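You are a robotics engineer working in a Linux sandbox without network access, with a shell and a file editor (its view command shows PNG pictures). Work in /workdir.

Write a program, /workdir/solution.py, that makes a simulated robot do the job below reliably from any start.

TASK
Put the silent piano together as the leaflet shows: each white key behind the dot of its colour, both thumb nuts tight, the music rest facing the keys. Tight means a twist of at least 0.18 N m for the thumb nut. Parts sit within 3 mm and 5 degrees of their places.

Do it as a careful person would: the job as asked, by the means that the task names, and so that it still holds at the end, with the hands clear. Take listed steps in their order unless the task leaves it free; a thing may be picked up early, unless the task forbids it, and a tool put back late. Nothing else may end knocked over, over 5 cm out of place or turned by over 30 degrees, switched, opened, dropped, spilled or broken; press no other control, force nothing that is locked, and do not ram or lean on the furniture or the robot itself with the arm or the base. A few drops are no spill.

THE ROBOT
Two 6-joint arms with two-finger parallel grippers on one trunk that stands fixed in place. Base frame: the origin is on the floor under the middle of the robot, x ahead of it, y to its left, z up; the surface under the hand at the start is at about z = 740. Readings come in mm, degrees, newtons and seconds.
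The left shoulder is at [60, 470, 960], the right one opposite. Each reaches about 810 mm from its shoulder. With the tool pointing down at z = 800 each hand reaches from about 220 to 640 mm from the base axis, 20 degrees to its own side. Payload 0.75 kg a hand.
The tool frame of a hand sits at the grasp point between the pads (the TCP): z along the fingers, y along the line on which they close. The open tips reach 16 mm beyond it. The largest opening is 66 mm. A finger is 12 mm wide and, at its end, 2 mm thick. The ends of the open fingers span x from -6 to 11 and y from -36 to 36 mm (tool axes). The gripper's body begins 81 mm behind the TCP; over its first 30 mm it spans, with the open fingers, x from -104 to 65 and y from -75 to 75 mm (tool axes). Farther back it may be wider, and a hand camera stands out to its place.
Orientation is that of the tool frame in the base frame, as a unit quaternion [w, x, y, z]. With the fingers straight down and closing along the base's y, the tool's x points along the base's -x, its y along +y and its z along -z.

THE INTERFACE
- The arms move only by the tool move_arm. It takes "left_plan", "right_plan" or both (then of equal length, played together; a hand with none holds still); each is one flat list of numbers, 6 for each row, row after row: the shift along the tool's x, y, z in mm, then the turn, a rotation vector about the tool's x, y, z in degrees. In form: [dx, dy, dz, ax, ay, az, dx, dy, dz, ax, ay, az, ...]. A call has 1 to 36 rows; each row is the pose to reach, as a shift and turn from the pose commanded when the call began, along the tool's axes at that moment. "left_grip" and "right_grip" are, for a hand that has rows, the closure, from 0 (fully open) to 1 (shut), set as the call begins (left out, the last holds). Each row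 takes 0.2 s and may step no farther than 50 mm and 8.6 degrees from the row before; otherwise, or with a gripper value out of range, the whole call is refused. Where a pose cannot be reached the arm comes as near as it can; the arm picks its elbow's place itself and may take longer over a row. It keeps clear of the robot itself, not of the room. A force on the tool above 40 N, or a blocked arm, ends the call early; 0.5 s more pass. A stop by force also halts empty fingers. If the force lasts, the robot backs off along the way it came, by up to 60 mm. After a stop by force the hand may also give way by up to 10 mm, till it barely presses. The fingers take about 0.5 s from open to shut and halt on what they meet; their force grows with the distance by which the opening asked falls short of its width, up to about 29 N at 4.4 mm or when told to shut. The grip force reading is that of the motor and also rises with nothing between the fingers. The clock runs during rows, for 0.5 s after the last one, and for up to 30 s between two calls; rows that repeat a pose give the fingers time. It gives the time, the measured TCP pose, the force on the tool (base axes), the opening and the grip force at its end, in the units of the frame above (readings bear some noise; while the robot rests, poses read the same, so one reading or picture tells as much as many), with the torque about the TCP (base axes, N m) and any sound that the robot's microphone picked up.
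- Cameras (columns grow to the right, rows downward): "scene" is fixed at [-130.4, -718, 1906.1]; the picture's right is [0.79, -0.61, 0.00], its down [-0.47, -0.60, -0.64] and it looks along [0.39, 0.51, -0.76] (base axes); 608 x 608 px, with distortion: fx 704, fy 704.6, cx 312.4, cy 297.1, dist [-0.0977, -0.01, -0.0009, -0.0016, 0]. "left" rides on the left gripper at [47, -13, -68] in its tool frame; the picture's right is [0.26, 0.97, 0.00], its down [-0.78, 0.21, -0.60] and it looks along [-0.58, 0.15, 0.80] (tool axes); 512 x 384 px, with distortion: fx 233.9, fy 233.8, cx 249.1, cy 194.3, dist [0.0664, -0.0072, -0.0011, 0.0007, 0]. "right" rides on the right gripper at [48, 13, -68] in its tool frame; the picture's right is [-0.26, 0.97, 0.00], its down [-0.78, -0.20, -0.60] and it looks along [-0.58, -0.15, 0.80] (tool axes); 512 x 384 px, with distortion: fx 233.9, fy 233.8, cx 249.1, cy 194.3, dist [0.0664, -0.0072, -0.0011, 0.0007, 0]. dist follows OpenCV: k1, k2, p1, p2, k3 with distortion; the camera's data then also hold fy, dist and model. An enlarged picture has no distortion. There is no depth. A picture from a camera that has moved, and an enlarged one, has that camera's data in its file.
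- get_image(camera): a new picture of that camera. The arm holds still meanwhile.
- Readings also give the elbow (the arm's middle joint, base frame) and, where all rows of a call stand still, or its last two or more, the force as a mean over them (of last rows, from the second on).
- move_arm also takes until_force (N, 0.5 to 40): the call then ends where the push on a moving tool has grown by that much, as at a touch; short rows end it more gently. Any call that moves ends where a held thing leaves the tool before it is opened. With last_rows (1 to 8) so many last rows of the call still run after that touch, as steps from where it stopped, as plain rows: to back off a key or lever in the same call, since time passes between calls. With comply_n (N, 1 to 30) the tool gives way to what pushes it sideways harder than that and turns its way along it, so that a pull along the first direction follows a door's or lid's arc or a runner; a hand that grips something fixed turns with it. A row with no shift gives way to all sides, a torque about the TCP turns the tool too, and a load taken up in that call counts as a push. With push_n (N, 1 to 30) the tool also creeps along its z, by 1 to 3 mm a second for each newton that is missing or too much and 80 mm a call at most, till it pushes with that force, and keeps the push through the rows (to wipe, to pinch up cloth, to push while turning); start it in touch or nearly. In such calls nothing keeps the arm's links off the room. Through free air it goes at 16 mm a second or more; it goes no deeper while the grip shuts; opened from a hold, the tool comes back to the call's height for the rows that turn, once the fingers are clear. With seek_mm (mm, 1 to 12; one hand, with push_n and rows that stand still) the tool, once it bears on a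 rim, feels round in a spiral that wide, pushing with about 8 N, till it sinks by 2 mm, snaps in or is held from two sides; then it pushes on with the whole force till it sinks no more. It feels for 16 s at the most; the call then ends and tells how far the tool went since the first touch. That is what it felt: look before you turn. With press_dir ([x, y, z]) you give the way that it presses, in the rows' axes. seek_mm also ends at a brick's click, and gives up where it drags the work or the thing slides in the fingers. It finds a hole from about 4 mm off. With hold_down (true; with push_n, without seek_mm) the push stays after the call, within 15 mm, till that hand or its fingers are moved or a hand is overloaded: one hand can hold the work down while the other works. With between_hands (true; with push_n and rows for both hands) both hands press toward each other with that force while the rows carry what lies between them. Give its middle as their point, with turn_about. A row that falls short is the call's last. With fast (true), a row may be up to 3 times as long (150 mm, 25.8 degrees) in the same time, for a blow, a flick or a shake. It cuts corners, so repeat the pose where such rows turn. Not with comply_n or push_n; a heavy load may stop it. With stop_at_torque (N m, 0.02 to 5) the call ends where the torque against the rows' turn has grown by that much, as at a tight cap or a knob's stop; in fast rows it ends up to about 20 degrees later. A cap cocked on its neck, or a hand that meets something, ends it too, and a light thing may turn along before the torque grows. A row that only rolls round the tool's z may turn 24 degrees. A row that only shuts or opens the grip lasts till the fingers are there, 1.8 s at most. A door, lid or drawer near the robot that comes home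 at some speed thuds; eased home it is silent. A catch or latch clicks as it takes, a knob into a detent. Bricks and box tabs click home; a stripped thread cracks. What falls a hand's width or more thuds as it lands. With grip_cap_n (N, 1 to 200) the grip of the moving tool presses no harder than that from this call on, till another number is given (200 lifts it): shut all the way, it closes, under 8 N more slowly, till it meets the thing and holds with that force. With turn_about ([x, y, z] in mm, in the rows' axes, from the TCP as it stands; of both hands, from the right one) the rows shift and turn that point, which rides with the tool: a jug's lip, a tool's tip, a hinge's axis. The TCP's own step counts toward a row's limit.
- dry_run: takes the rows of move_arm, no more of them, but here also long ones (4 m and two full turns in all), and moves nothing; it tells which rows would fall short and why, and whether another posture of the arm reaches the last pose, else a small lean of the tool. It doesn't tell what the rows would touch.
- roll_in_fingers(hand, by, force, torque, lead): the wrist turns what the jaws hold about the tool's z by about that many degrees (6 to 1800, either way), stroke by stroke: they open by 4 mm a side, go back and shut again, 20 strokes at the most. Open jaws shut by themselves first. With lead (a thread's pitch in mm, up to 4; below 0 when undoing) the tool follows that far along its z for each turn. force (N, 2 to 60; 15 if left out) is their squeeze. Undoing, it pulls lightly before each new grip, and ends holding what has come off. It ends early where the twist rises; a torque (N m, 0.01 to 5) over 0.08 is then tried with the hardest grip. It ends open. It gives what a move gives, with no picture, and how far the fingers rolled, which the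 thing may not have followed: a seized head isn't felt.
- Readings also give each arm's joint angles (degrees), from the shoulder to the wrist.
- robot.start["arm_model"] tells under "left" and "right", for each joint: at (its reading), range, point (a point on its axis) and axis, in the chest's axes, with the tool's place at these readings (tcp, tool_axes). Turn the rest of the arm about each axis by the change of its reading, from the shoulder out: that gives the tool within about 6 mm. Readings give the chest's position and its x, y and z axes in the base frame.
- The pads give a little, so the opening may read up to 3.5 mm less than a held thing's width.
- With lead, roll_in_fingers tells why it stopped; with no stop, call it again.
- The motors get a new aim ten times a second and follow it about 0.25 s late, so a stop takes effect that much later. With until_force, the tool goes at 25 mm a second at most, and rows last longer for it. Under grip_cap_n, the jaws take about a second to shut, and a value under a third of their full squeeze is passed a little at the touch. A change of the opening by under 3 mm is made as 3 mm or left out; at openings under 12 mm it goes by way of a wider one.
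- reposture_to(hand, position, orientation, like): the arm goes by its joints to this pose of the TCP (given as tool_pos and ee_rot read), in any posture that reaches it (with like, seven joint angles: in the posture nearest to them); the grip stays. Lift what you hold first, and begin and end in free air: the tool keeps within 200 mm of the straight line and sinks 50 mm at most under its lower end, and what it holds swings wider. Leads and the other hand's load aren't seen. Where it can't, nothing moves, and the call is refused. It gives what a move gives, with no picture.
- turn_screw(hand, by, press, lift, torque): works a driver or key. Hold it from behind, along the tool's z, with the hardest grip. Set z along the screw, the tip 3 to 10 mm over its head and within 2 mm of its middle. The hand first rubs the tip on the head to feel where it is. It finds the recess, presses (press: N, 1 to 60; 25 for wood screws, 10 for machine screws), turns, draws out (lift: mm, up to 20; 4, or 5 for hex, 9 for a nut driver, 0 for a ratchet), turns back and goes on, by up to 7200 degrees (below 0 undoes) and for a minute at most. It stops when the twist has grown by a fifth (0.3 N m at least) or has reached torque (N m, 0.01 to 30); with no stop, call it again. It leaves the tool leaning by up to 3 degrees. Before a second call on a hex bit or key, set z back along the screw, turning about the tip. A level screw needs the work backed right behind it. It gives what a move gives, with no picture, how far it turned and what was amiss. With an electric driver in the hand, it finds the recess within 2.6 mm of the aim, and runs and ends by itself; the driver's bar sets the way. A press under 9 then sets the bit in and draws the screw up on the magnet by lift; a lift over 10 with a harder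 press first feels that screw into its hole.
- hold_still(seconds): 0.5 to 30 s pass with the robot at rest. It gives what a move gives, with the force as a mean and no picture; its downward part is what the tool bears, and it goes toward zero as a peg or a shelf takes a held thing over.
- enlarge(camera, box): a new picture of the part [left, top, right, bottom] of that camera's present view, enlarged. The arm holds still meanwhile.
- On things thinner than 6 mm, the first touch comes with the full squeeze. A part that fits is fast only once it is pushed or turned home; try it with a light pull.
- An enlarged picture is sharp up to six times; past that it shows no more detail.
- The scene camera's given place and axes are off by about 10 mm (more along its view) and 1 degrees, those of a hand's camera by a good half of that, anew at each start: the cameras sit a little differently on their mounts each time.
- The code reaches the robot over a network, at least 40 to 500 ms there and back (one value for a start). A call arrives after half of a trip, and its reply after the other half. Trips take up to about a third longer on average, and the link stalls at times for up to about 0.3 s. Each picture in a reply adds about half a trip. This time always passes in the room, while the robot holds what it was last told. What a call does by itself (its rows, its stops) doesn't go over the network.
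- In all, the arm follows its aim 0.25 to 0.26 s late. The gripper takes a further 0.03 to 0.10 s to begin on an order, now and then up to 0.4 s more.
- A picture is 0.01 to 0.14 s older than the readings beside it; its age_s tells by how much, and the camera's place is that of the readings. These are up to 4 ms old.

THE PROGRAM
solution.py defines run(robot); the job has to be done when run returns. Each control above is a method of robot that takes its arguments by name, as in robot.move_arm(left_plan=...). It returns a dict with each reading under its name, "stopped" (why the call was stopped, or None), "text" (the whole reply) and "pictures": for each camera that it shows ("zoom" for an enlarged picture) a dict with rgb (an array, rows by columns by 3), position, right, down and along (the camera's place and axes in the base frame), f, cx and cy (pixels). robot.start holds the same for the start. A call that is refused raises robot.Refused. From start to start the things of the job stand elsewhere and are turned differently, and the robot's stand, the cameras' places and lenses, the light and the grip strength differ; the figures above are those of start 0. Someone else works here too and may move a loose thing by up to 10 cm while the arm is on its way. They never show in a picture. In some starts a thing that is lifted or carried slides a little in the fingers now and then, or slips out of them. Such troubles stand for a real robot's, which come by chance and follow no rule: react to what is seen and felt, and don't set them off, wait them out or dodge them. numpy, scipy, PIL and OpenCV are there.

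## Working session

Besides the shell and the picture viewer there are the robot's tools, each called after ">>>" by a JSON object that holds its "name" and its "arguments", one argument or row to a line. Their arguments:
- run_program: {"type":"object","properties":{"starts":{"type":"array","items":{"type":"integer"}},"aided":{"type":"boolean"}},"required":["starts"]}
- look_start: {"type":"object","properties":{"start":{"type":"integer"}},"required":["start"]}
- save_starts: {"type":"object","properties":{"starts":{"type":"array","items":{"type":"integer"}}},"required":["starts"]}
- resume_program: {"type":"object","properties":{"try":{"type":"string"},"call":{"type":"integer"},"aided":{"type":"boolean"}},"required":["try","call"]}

Start 0 reads:
clock: 0.0
left_tool_pos: [334.9, 321.6, 1086.4]
left_ee_rot: [-0.005, 0.001, 1.0, 0.004]
left_contact_force: [0.5, 0.9, -0.3]
left_moment: [0.0, 0.01, -0.02]
left_grip_width: 66.0
left_gripper_force: 0.0
left_joint angles: [28.4, -8.3, 0.0, 94.3, -0.1, 94.7, 28.3]
left_elbow: [74.0, 463.2, 1264.9]
right_tool_pos: [287.0, -24.8, 1038.5]
right_ee_rot: [-0.004, -0.003, 1.0, -0.007]
right_contact_force: [-0.6, -1.5, 0.3]
right_moment: [-0.01, -0.05, -0.04]
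right_grip_width: 66.0
right_gripper_force: 0.1
right_joint angles: [63.0, 31.6, 0.0, 48.0, 0.1, 101.3, 62.6]
right_elbow: [154.0, -284.8, 1184.1]
chest position: [0.0, 0.1, 960.1]
chest axes: [[1.0, 0.0, 0.0], [0.0, 1.0, 0.0], [0.0, 0.0, 1.0]]
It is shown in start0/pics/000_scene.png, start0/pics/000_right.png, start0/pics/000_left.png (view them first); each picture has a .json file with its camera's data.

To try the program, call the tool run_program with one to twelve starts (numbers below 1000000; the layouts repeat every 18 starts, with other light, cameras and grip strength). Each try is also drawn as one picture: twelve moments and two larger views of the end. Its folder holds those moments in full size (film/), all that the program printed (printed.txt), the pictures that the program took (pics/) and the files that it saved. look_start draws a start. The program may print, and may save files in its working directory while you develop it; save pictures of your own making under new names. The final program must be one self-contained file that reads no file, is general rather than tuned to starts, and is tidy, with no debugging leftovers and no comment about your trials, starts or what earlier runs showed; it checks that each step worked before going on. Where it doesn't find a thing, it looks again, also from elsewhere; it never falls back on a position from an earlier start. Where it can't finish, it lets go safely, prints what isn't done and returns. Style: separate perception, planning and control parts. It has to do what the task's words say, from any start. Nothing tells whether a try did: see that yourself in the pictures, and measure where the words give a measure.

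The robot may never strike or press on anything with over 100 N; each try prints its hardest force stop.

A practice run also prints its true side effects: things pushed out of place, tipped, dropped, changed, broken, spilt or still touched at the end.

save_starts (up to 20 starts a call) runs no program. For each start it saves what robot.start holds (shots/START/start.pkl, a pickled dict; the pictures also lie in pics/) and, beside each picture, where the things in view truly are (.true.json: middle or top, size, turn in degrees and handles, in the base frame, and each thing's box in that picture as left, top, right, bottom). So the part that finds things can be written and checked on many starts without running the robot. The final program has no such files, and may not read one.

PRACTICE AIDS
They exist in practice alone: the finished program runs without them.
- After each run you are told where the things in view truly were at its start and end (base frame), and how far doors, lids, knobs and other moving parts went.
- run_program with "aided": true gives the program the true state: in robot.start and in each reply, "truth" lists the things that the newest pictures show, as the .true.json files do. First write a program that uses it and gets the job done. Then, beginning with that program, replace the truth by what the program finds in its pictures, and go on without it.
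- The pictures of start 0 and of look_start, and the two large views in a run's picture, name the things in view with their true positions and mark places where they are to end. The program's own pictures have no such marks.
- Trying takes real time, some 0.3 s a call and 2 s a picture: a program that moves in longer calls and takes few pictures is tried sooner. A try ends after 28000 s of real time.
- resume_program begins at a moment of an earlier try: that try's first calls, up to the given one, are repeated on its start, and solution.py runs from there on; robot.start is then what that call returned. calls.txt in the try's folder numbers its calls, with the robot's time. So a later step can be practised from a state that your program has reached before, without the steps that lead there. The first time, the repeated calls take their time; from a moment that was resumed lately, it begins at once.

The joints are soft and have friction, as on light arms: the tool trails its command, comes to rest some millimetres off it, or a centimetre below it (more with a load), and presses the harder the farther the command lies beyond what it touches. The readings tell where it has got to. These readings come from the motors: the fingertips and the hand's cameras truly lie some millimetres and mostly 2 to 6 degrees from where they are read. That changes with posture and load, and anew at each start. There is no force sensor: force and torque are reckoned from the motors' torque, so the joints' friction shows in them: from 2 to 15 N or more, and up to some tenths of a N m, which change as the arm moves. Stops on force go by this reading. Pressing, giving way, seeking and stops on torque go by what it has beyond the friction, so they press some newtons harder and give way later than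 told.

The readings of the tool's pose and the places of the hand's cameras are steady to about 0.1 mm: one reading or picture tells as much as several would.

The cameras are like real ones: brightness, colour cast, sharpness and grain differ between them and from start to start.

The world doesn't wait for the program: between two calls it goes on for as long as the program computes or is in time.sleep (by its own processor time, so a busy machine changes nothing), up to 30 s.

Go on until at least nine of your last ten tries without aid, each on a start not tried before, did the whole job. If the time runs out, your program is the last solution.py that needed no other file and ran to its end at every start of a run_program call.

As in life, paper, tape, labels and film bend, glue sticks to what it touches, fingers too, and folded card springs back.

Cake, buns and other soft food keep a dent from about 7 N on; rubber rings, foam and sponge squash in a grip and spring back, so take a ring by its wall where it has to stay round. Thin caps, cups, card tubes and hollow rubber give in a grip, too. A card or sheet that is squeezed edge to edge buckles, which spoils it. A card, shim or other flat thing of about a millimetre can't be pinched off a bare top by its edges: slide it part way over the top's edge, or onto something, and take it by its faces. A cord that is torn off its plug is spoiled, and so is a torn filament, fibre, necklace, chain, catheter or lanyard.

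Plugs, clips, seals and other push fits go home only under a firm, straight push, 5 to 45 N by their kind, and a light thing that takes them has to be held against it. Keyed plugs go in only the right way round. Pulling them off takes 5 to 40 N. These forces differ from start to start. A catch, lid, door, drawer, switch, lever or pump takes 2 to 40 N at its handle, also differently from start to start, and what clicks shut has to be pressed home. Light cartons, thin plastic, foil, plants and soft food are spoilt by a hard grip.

```bash
cd /workdir; ls -laR . | head -50; cat start0/pics/*.json; nproc; free -g; python3 -c "import cv2, scipy, numpy, sys; print(cv2.__version__, scipy.__version__, numpy.__version__, sys.version)"
```

```text
.:
total 16
drwxr-xr-x  4 agent agent 4096 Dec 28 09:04 .
drwxr-xr-x 22 root  root  4096 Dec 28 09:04 ..
drwxr-xr-x  2 agent agent 4096 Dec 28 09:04 pics
drwxr-xr-x  3 agent agent 4096 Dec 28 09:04 start0

./pics:
total 8
drwxr-xr-x 2 agent agent 4096 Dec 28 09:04 .
drwxr-xr-x 4 agent agent 4096 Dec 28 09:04 ..

./start0:
total 12
drwxr-xr-x 3 agent agent 4096 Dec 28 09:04 .
drwxr-xr-x 4 agent agent 4096 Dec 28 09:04 ..
drwxr-xr-x 2 agent agent 4096 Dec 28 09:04 pics

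./start0/pics:
total 1036
drwxr-xr-x 2 agent agent   4096 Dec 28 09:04 .
drwxr-xr-x 3 agent agent   4096 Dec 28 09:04 ..
-rw-r--r-- 1 agent agent    272 Jan  1  1970 000_left.json
-rw-r--r-- 1 agent agent 256869 Jan  1  1970 000_left.png
-rw-r--r-- 1 agent agent    277 Jan  1  1970 000_right.json
-rw-r--r-- 1 agent agent 302661 Jan  1  1970 000_right.png
-rw-r--r-- 1 agent agent    276 Jan  1  1970 000_scene.json
-rw-r--r-- 1 agent agent 478228 Jan  1  1970 000_scene.png
{"position": [288.7, 308.0, 1155.1], "right": [-0.2554, 0.9668, 0.0094], "down": [0.782, 0.2008, 0.59], "along": [0.5685, 0.1581, -0.8073], "f": 233.9, "cx": 249.1, "cy": 194.3, "fy": 233.8, "dist": [0.0664, -0.0072, -0.0011, 0.0007, 0], "model": "radial", "age_s": 0.042}{"position": [239.2, -10.3, 1106.6], "right": [0.2497, 0.9682, -0.0165], "down": [0.7815, -0.1914, 0.5938], "along": [0.5718, -0.1612, -0.8044], "f": 233.9, "cx": 249.1, "cy": 194.3, "fy": 233.8, "dist": [0.0664, -0.0072, -0.0011, 0.0007, 0], "model": "radial", "age_s": 0.028}{"position": [-130.4, -718.0, 1906.1], "right": [0.791, -0.6119, 0.0], "down": [-0.4679, -0.6048, -0.6444], "along": [0.3943, 0.5097, -0.7647], "f": 704.0, "cx": 312.4, "cy": 297.1, "fy": 704.6, "dist": [-0.0977, -0.01, -0.0009, -0.0016, 0], "model": "radial", "age_s": 0.042}2
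               total        used        free      shared  buff/cache   available
Mem:               3           0           3           0           0           3
Swap:              0           0           0
4.12.0 1.16.1 2.3.5 3.13.15 (main, Aug  5 2026, 12:25:43) [GCC 15.3.0]
```

View /workdir/start0/pics/000_scene.png

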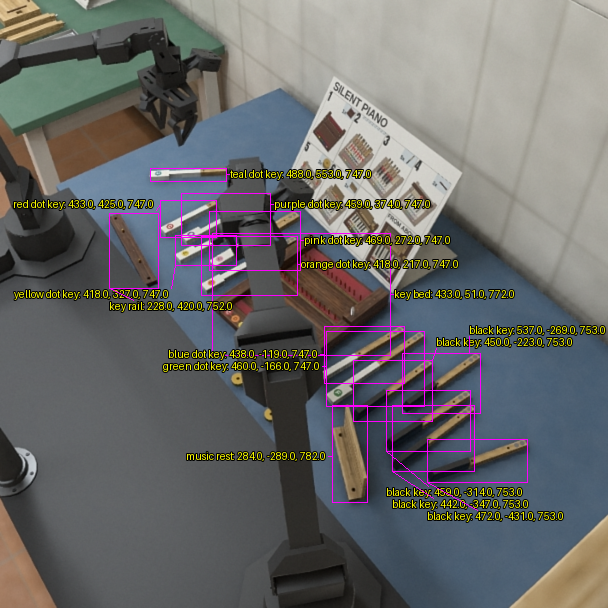

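View /workdir/start0/pics/000_right.png

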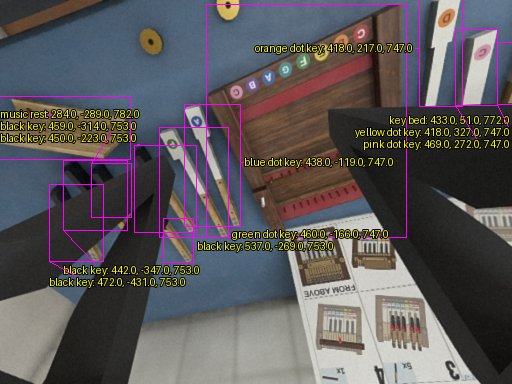

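View /workdir/start0/pics/000_left.png

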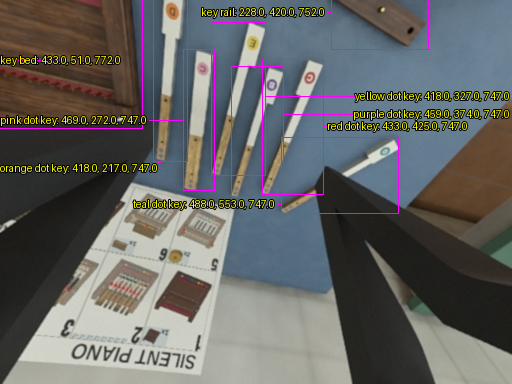

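>>> {"name": "save_starts", "arguments": {
  "starts": [0,1,2,3,4,5,6,7,8,9,10,11,12,13,14,15,16,17]
}}

```text
shots/0: start.pkl, pics/000_scene.true.json, pics/000_right.true.json, pics/000_left.true.json
shots/1: start.pkl, pics/000_scene.true.json, pics/000_right.true.json, pics/000_left.true.json
shots/2: start.pkl, pics/000_scene.true.json, pics/000_right.true.json, pics/000_left.true.json
shots/3: start.pkl, pics/000_scene.true.json, pics/000_right.true.json, pics/000_left.true.json
shots/4: start.pkl, pics/000_scene.true.json, pics/000_right.true.json, pics/000_left.true.json
shots/5: start.pkl, pics/000_scene.true.json, pics/000_right.true.json, pics/000_left.true.json
shots/6: start.pkl, pics/000_scene.true.json, pics/000_right.true.json, pics/000_left.true.json
shots/7: start.pkl, pics/000_scene.true.json, pics/000_right.true.json, pics/000_left.true.json
shots/8: start.pkl, pics/000_scene.true.json, pics/000_right.true.json, pics/000_left.true.json
shots/9: start.pkl, pics/000_scene.true.json, pics/000_right.true.json, pics/000_left.true.json
shots/10: start.pkl, pics/000_scene.true.json, pics/000_right.true.json, pics/000_left.true.json
shots/11: start.pkl, pics/000_scene.true.json, pics/000_right.true.json, pics/000_left.true.json
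shots/12: start.pkl, pics/000_scene.true.json, pics/000_right.true.json, pics/000_left.true.json
shots/13: start.pkl, pics/000_scene.true.json, pics/000_right.true.json, pics/000_left.true.json
shots/14: start.pkl, pics/000_scene.true.json, pics/000_right.true.json, pics/000_left.true.json
shots/15: start.pkl, pics/000_scene.true.json, pics/000_right.true.json, pics/000_left.true.json
shots/16: start.pkl, pics/000_scene.true.json, pics/000_right.true.json, pics/000_left.true.json
shots/17: start.pkl, pics/000_scene.true.json, pics/000_right.true.json, pics/000_left.true.json
```

>>> {"name": "look_start", "arguments": {
  "start": 1
}}

```text
clock: 0.0
left_tool_pos: [347.1, 58.8, 1029.0]
left_ee_rot: [-0.005, 0.003, 1.0, 0.007]
left_contact_force: [1.2, -0.3, 1.1]
left_moment: [0.02, 0.03, 0.0]
left_grip_width: 65.9
left_gripper_force: 0.0
left_joint angles: [55.0, 31.7, 0.0, 49.7, 0.1, 99.6, 54.7]
left_elbow: [179.0, 299.0, 1184.1]
right_tool_pos: [397.9, -231.1, 1005.0]
right_ee_rot: [-0.006, -0.002, 1.0, -0.005]
right_contact_force: [-0.6, -0.6, 1.1]
right_moment: [-0.01, -0.01, 0.03]
right_grip_width: 65.9
right_gripper_force: 0.0
right_joint angles: [35.3, 11.7, 0.0, 85.3, 0.0, 83.9, 35.1]
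right_elbow: [157.0, -401.0, 1242.0]
chest position: [0.0, 0.1, 960.1]
chest axes: [[1.0, 0.0, 0.0], [0.0, 1.0, 0.0], [0.0, 0.0, 1.0]]
pictures: runs/002_start1/pics/000_scene.png, runs/002_start1/pics/000_right.png, runs/002_start1/pics/000_left.png
```

```bash
cd /workdir; ls -R shots/0 runs; cat shots/0/pics/000_scene.true.json; echo; python3 -c "
import pickle
d=pickle.load(open('shots/0/start.pkl','rb'))
for k,v in d.items():
    if k=='pictures':
        for c,p in v.items(): print(c,{a:(b.shape if hasattr(b,'shape') and b.size>9 else b) for a,b in p.items()})
    else: print(k,repr(v))
"
```

```text
runs:
002_start1

runs/002_start1:
pics

runs/002_start1/pics:
000_left.json
000_left.png
000_right.json
000_right.png
000_scene.json
000_scene.png

shots/0:
pics
start.pkl

shots/0/pics:
000_left.json
000_left.png
000_left.true.json
000_right.json
000_right.png
000_right.true.json
000_scene.json
000_scene.png
000_scene.true.json
{"time_s": 0.0, "things": [{"name": "key bed", "centre": [433.0, 51.0, 772.0], "size": [244.0, 280.0, 65.0], "yaw": -84.0, "tilt": 0, "foot_top_z": [740.0, 805.0], "box": [212, 233, 390, 355]}, {"name": "red dot key", "centre": [433.0, 425.0, 747.0], "size": [23.0, 245.0, 15.0], "yaw": -89.0, "tilt": 0, "foot_top_z": [740.0, 755.0], "box": [160, 200, 216, 237]}, {"name": "black key", "centre": [450.0, -223.0, 753.0], "size": [12.0, 196.0, 26.0], "yaw": -89.0, "tilt": 0, "foot_top_z": [740.0, 766.0], "box": [353, 360, 432, 421]}, {"name": "orange dot key", "centre": [418.0, 217.0, 747.0], "size": [22.0, 245.0, 15.0], "yaw": -90.0, "tilt": 0, "foot_top_z": [740.0, 755.0], "box": [201, 236, 297, 295]}, {"name": "black key", "centre": [537.0, -269.0, 753.0], "size": [12.0, 196.0, 26.0], "yaw": -90.0, "tilt": 0, "foot_top_z": [740.0, 766.0], "box":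 [402, 353, 480, 413]}, {"name": "yellow dot key", "centre": [418.0, 327.0, 747.0], "size": [22.0, 245.0, 15.0], "yaw": -90.0, "tilt": 0, "foot_top_z": [740.0, 755.0], "box": [175, 235, 236, 265]}, {"name": "green dot key", "centre": [460.0, -166.0, 747.0], "size": [22.0, 245.0, 15.0], "yaw": -90.0, "tilt": 0, "foot_top_z": [740.0, 755.0], "box": [326, 331, 424, 406]}, {"name": "black key", "centre": [459.0, -314.0, 753.0], "size": [12.0, 196.0, 26.0], "yaw": -93.0, "tilt": 0, "foot_top_z": [740.0, 766.0], "box": [386, 390, 470, 451]}, {"name": "teal dot key", "centre": [488.0, 553.0, 747.0], "size": [22.0, 245.0, 15.0], "yaw": -123.0, "tilt": 0, "foot_top_z": [740.0, 755.0], "box": [150, 168, 226, 181]}, {"name": "black key", "centre": [442.0, -347.0, 753.0], "size": [12.0, 196.0, 26.0], "yaw": -90.0, "tilt": 0, "foot_top_z": [740.0, 766.0], "box": [392, 405, 474, 471]}, {"name": "blue dot key", "centre": [438.0, -119.0, 747.0], "size": [22.0, 245.0, 15.0], "yaw": -93.0, "tilt": 0, "foot_top_z": [740.0, 755.0], "box": [324, 326, 404, 383]}, {"name": "black key", "centre": [472.0, -431.0, 753.0], "size": [12.0, 196.0, 26.0], "yaw": -108.0, "tilt": 0, "foot_top_z": [740.0, 766.0], "box": [427, 439, 527, 482]}, {"name": "purple dot key", "centre": [459.0, 374.0, 747.0], "size": [22.0, 245.0, 15.0], "yaw": -89.0, "tilt": 0, "foot_top_z": [740.0, 755.0], "box": [181, 193, 270, 245]}, {"name": "pink dot key", "centre": [469.0, 272.0, 747.0], "size": [23.0, 245.0, 15.0], "yaw": -86.0, "tilt": 0, "foot_top_z": [740.0, 755.0], "box": [209, 211, 300, 270]}, {"name": "key rail", "centre": [228.0, 420.0, 752.0], "size": [244.0, 28.0, 24.0], "yaw": 82.0, "tilt": 0, "foot_top_z": [740.0, 763.0], "box": [109, 213, 158, 288]}, {"name": "music rest", "centre": [284.0, -289.0, 782.0], "size":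 [144.0, 28.0, 85.0], "yaw": -117.0, "tilt": 0, "foot_top_z": [740.0, 825.0], "box": [332, 405, 367, 502]}]}
stopped None
text 'clock: 0.0\nleft_tool_pos: [334.9, 321.6, 1086.4]\nleft_ee_rot: [-0.005, 0.001, 1.0, 0.004]\nleft_contact_force: [0.5, 0.9, -0.3]\nleft_moment: [0.0, 0.01, -0.02]\nleft_grip_width: 66.0\nleft_gripper_force: 0.0\nleft_joint angles: [28.4, -8.3, 0.0, 94.3, -0.1, 94.7, 28.3]\nleft_elbow: [74.0, 463.2, 1264.9]\nright_tool_pos: [287.0, -24.8, 1038.5]\nright_ee_rot: [-0.004, -0.003, 1.0, -0.007]\nright_contact_force: [-0.6, -1.5, 0.3]\nright_moment: [-0.01, -0.05, -0.04]\nright_grip_width: 66.0\nright_gripper_force: 0.1\nright_joint angles: [63.0, 31.6, 0.0, 48.0, 0.1, 101.3, 62.6]\nright_elbow: [154.0, -284.8, 1184.1]\nchest position: [0.0, 0.1, 960.1]\nchest axes: [[1.0, 0.0, 0.0], [0.0, 1.0, 0.0], [0.0, 0.0, 1.0]]'
clock 0.0
left_tool_pos [334.9, 321.6, 1086.4]
left_ee_rot [-0.005, 0.001, 1.0, 0.004]
left_contact_force [0.5, 0.9, -0.3]
left_moment [0.0, 0.01, -0.02]
left_grip_width 66.0
left_gripper_force 0.0
left_joint angles [28.4, -8.3, 0.0, 94.3, -0.1, 94.7, 28.3]
left_elbow [74.0, 463.2, 1264.9]
right_tool_pos [287.0, -24.8, 1038.5]
right_ee_rot [-0.004, -0.003, 1.0, -0.007]
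right_contact_force [-0.6, -1.5, 0.3]
right_moment [-0.01, -0.05, -0.04]
right_grip_width 66.0
right_gripper_force 0.1
right_joint angles [63.0, 31.6, 0.0, 48.0, 0.1, 101.3, 62.6]
right_elbow [154.0, -284.8, 1184.1]
chest position [0.0, 0.1, 960.1]
chest axes [[1.0, 0.0, 0.0], [0.0, 1.0, 0.0], [0.0, 0.0, 1.0]]
scene {'position': array([-130.4, -718. , 1906.1]), 'right': array([ 0.791 , -0.6119,  0.    ]), 'down': array([-0.4679, -0.6048, -0.6444]), 'along': array([ 0.3943,  0.5097, -0.7647]), 'f': 704.0, 'cx': 312.4, 'cy': 297.1, 'fy': 704.6, 'dist': array([-0.0977, -0.01  , -0.0009, -0.0016,  0.    ]), 'model': 'radial', 'age_s': 0.042, 'rgb': (608, 608, 3)}
right {'position': array([ 239.2,  -10.3, 1106.6]), 'right': array([ 0.2497,  0.9682, -0.0165]), 'down': array([ 0.7815, -0.1914,  0.5938]), 'along': array([ 0.5718, -0.1612, -0.8044]), 'f': 233.9, 'cx': 249.1, 'cy': 194.3, 'fy': 233.8, 'dist': array([ 0.0664, -0.0072, -0.0011,  0.0007,  0.    ]), 'model': 'radial', 'age_s': 0.028, 'rgb': (384, 512, 3)}
left {'position': array([ 288.7,  308. , 1155.1]), 'right': array([-0.2554,  0.9668,  0.0094]), 'down': array([0.782 , 0.2008, 0.59  ]), 'along': array([ 0.5685,  0.1581, -0.8073]), 'f': 233.9, 'cx': 249.1, 'cy': 194.3, 'fy': 233.8, 'dist': array([ 0.0664, -0.0072, -0.0011,  0.0007,  0.    ]), 'model': 'radial', 'age_s': 0.042, 'rgb': (384, 512, 3)}
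arm_model {'left': {'at': [28.43, -8.28, 0.0, 94.35, -0.09, 94.73, 28.31], 'range': [[-175.0, 175.0], [-104.0, 70.0], [0.0, 0.0], [2.0, 178.0], [-175.0, 175.0], [-105.0, 126.0], [-175.0, 175.0]], 'point': [[60.0, 470.0, -48.0], [60.0, 470.0, 0.0], [60.0, 470.0, 0.0], [73.8, 462.5, 305.4], [249.3, 367.5, 319.2], [337.0, 320.0, 326.0], [335.8, 320.8, 221.3]], 'axis': [[0.0, 0.0, -1.0], [0.4761, 0.8794, 0.0], [0.0, 0.0, 0.0], [0.4761, 0.8794, 0.0], [-0.8773, 0.475, -0.0685], [0.476, 0.8794, 0.0016], [0.0115, -0.008, 0.9999]], 'slides': [False, False, False, False, False, False, False], 'tcp': [334.8, 321.6, 126.3], 'tool_axes': [[-0.9999, 0.0012, 0.0107], [0.0013, 1.0, 0.008], [-0.0107, 0.008, -0.9999]]}, 'right': {'at': [62.99, 31.64, 0.0, 47.99, 0.06, 101.35, 62.63], 'range': [[-175.0, 175.0], [-104.0, 70.0], [0.0, 0.0], [2.0, 178.0], [-175.0, 175.0], [-105.0, 126.0], [-175.0, 175.0]], 'point': [[60.0, -470.0, -48.1], [60.0, -470.0, 0.0], [60.0, -470.0, 0.0], [154.5, -284.6, 224.2], [243.8, -109.4, 260.2], [288.5, -21.7, 278.2], [287.6, -23.3, 173.4]], 'axis': [[0.0, 0.0, 1.0], [-0.8909, 0.4542, 0.0], [0.0, 0.0, 0.0], [-0.8909, 0.4542, 0.0], [0.4467, 0.8764, 0.18], [-0.891, 0.454, 0.001], [-0.0086, -0.0148, -0.9999]], 'slides': [False, False, False, False, False, False, False], 'tcp': [286.9, -24.7, 78.5], 'tool_axes': [[-1.0, -0.0057, 0.0079], [-0.0058, 0.9999, -0.0148], [-0.0078, -0.0148, -0.9999]]}}
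```

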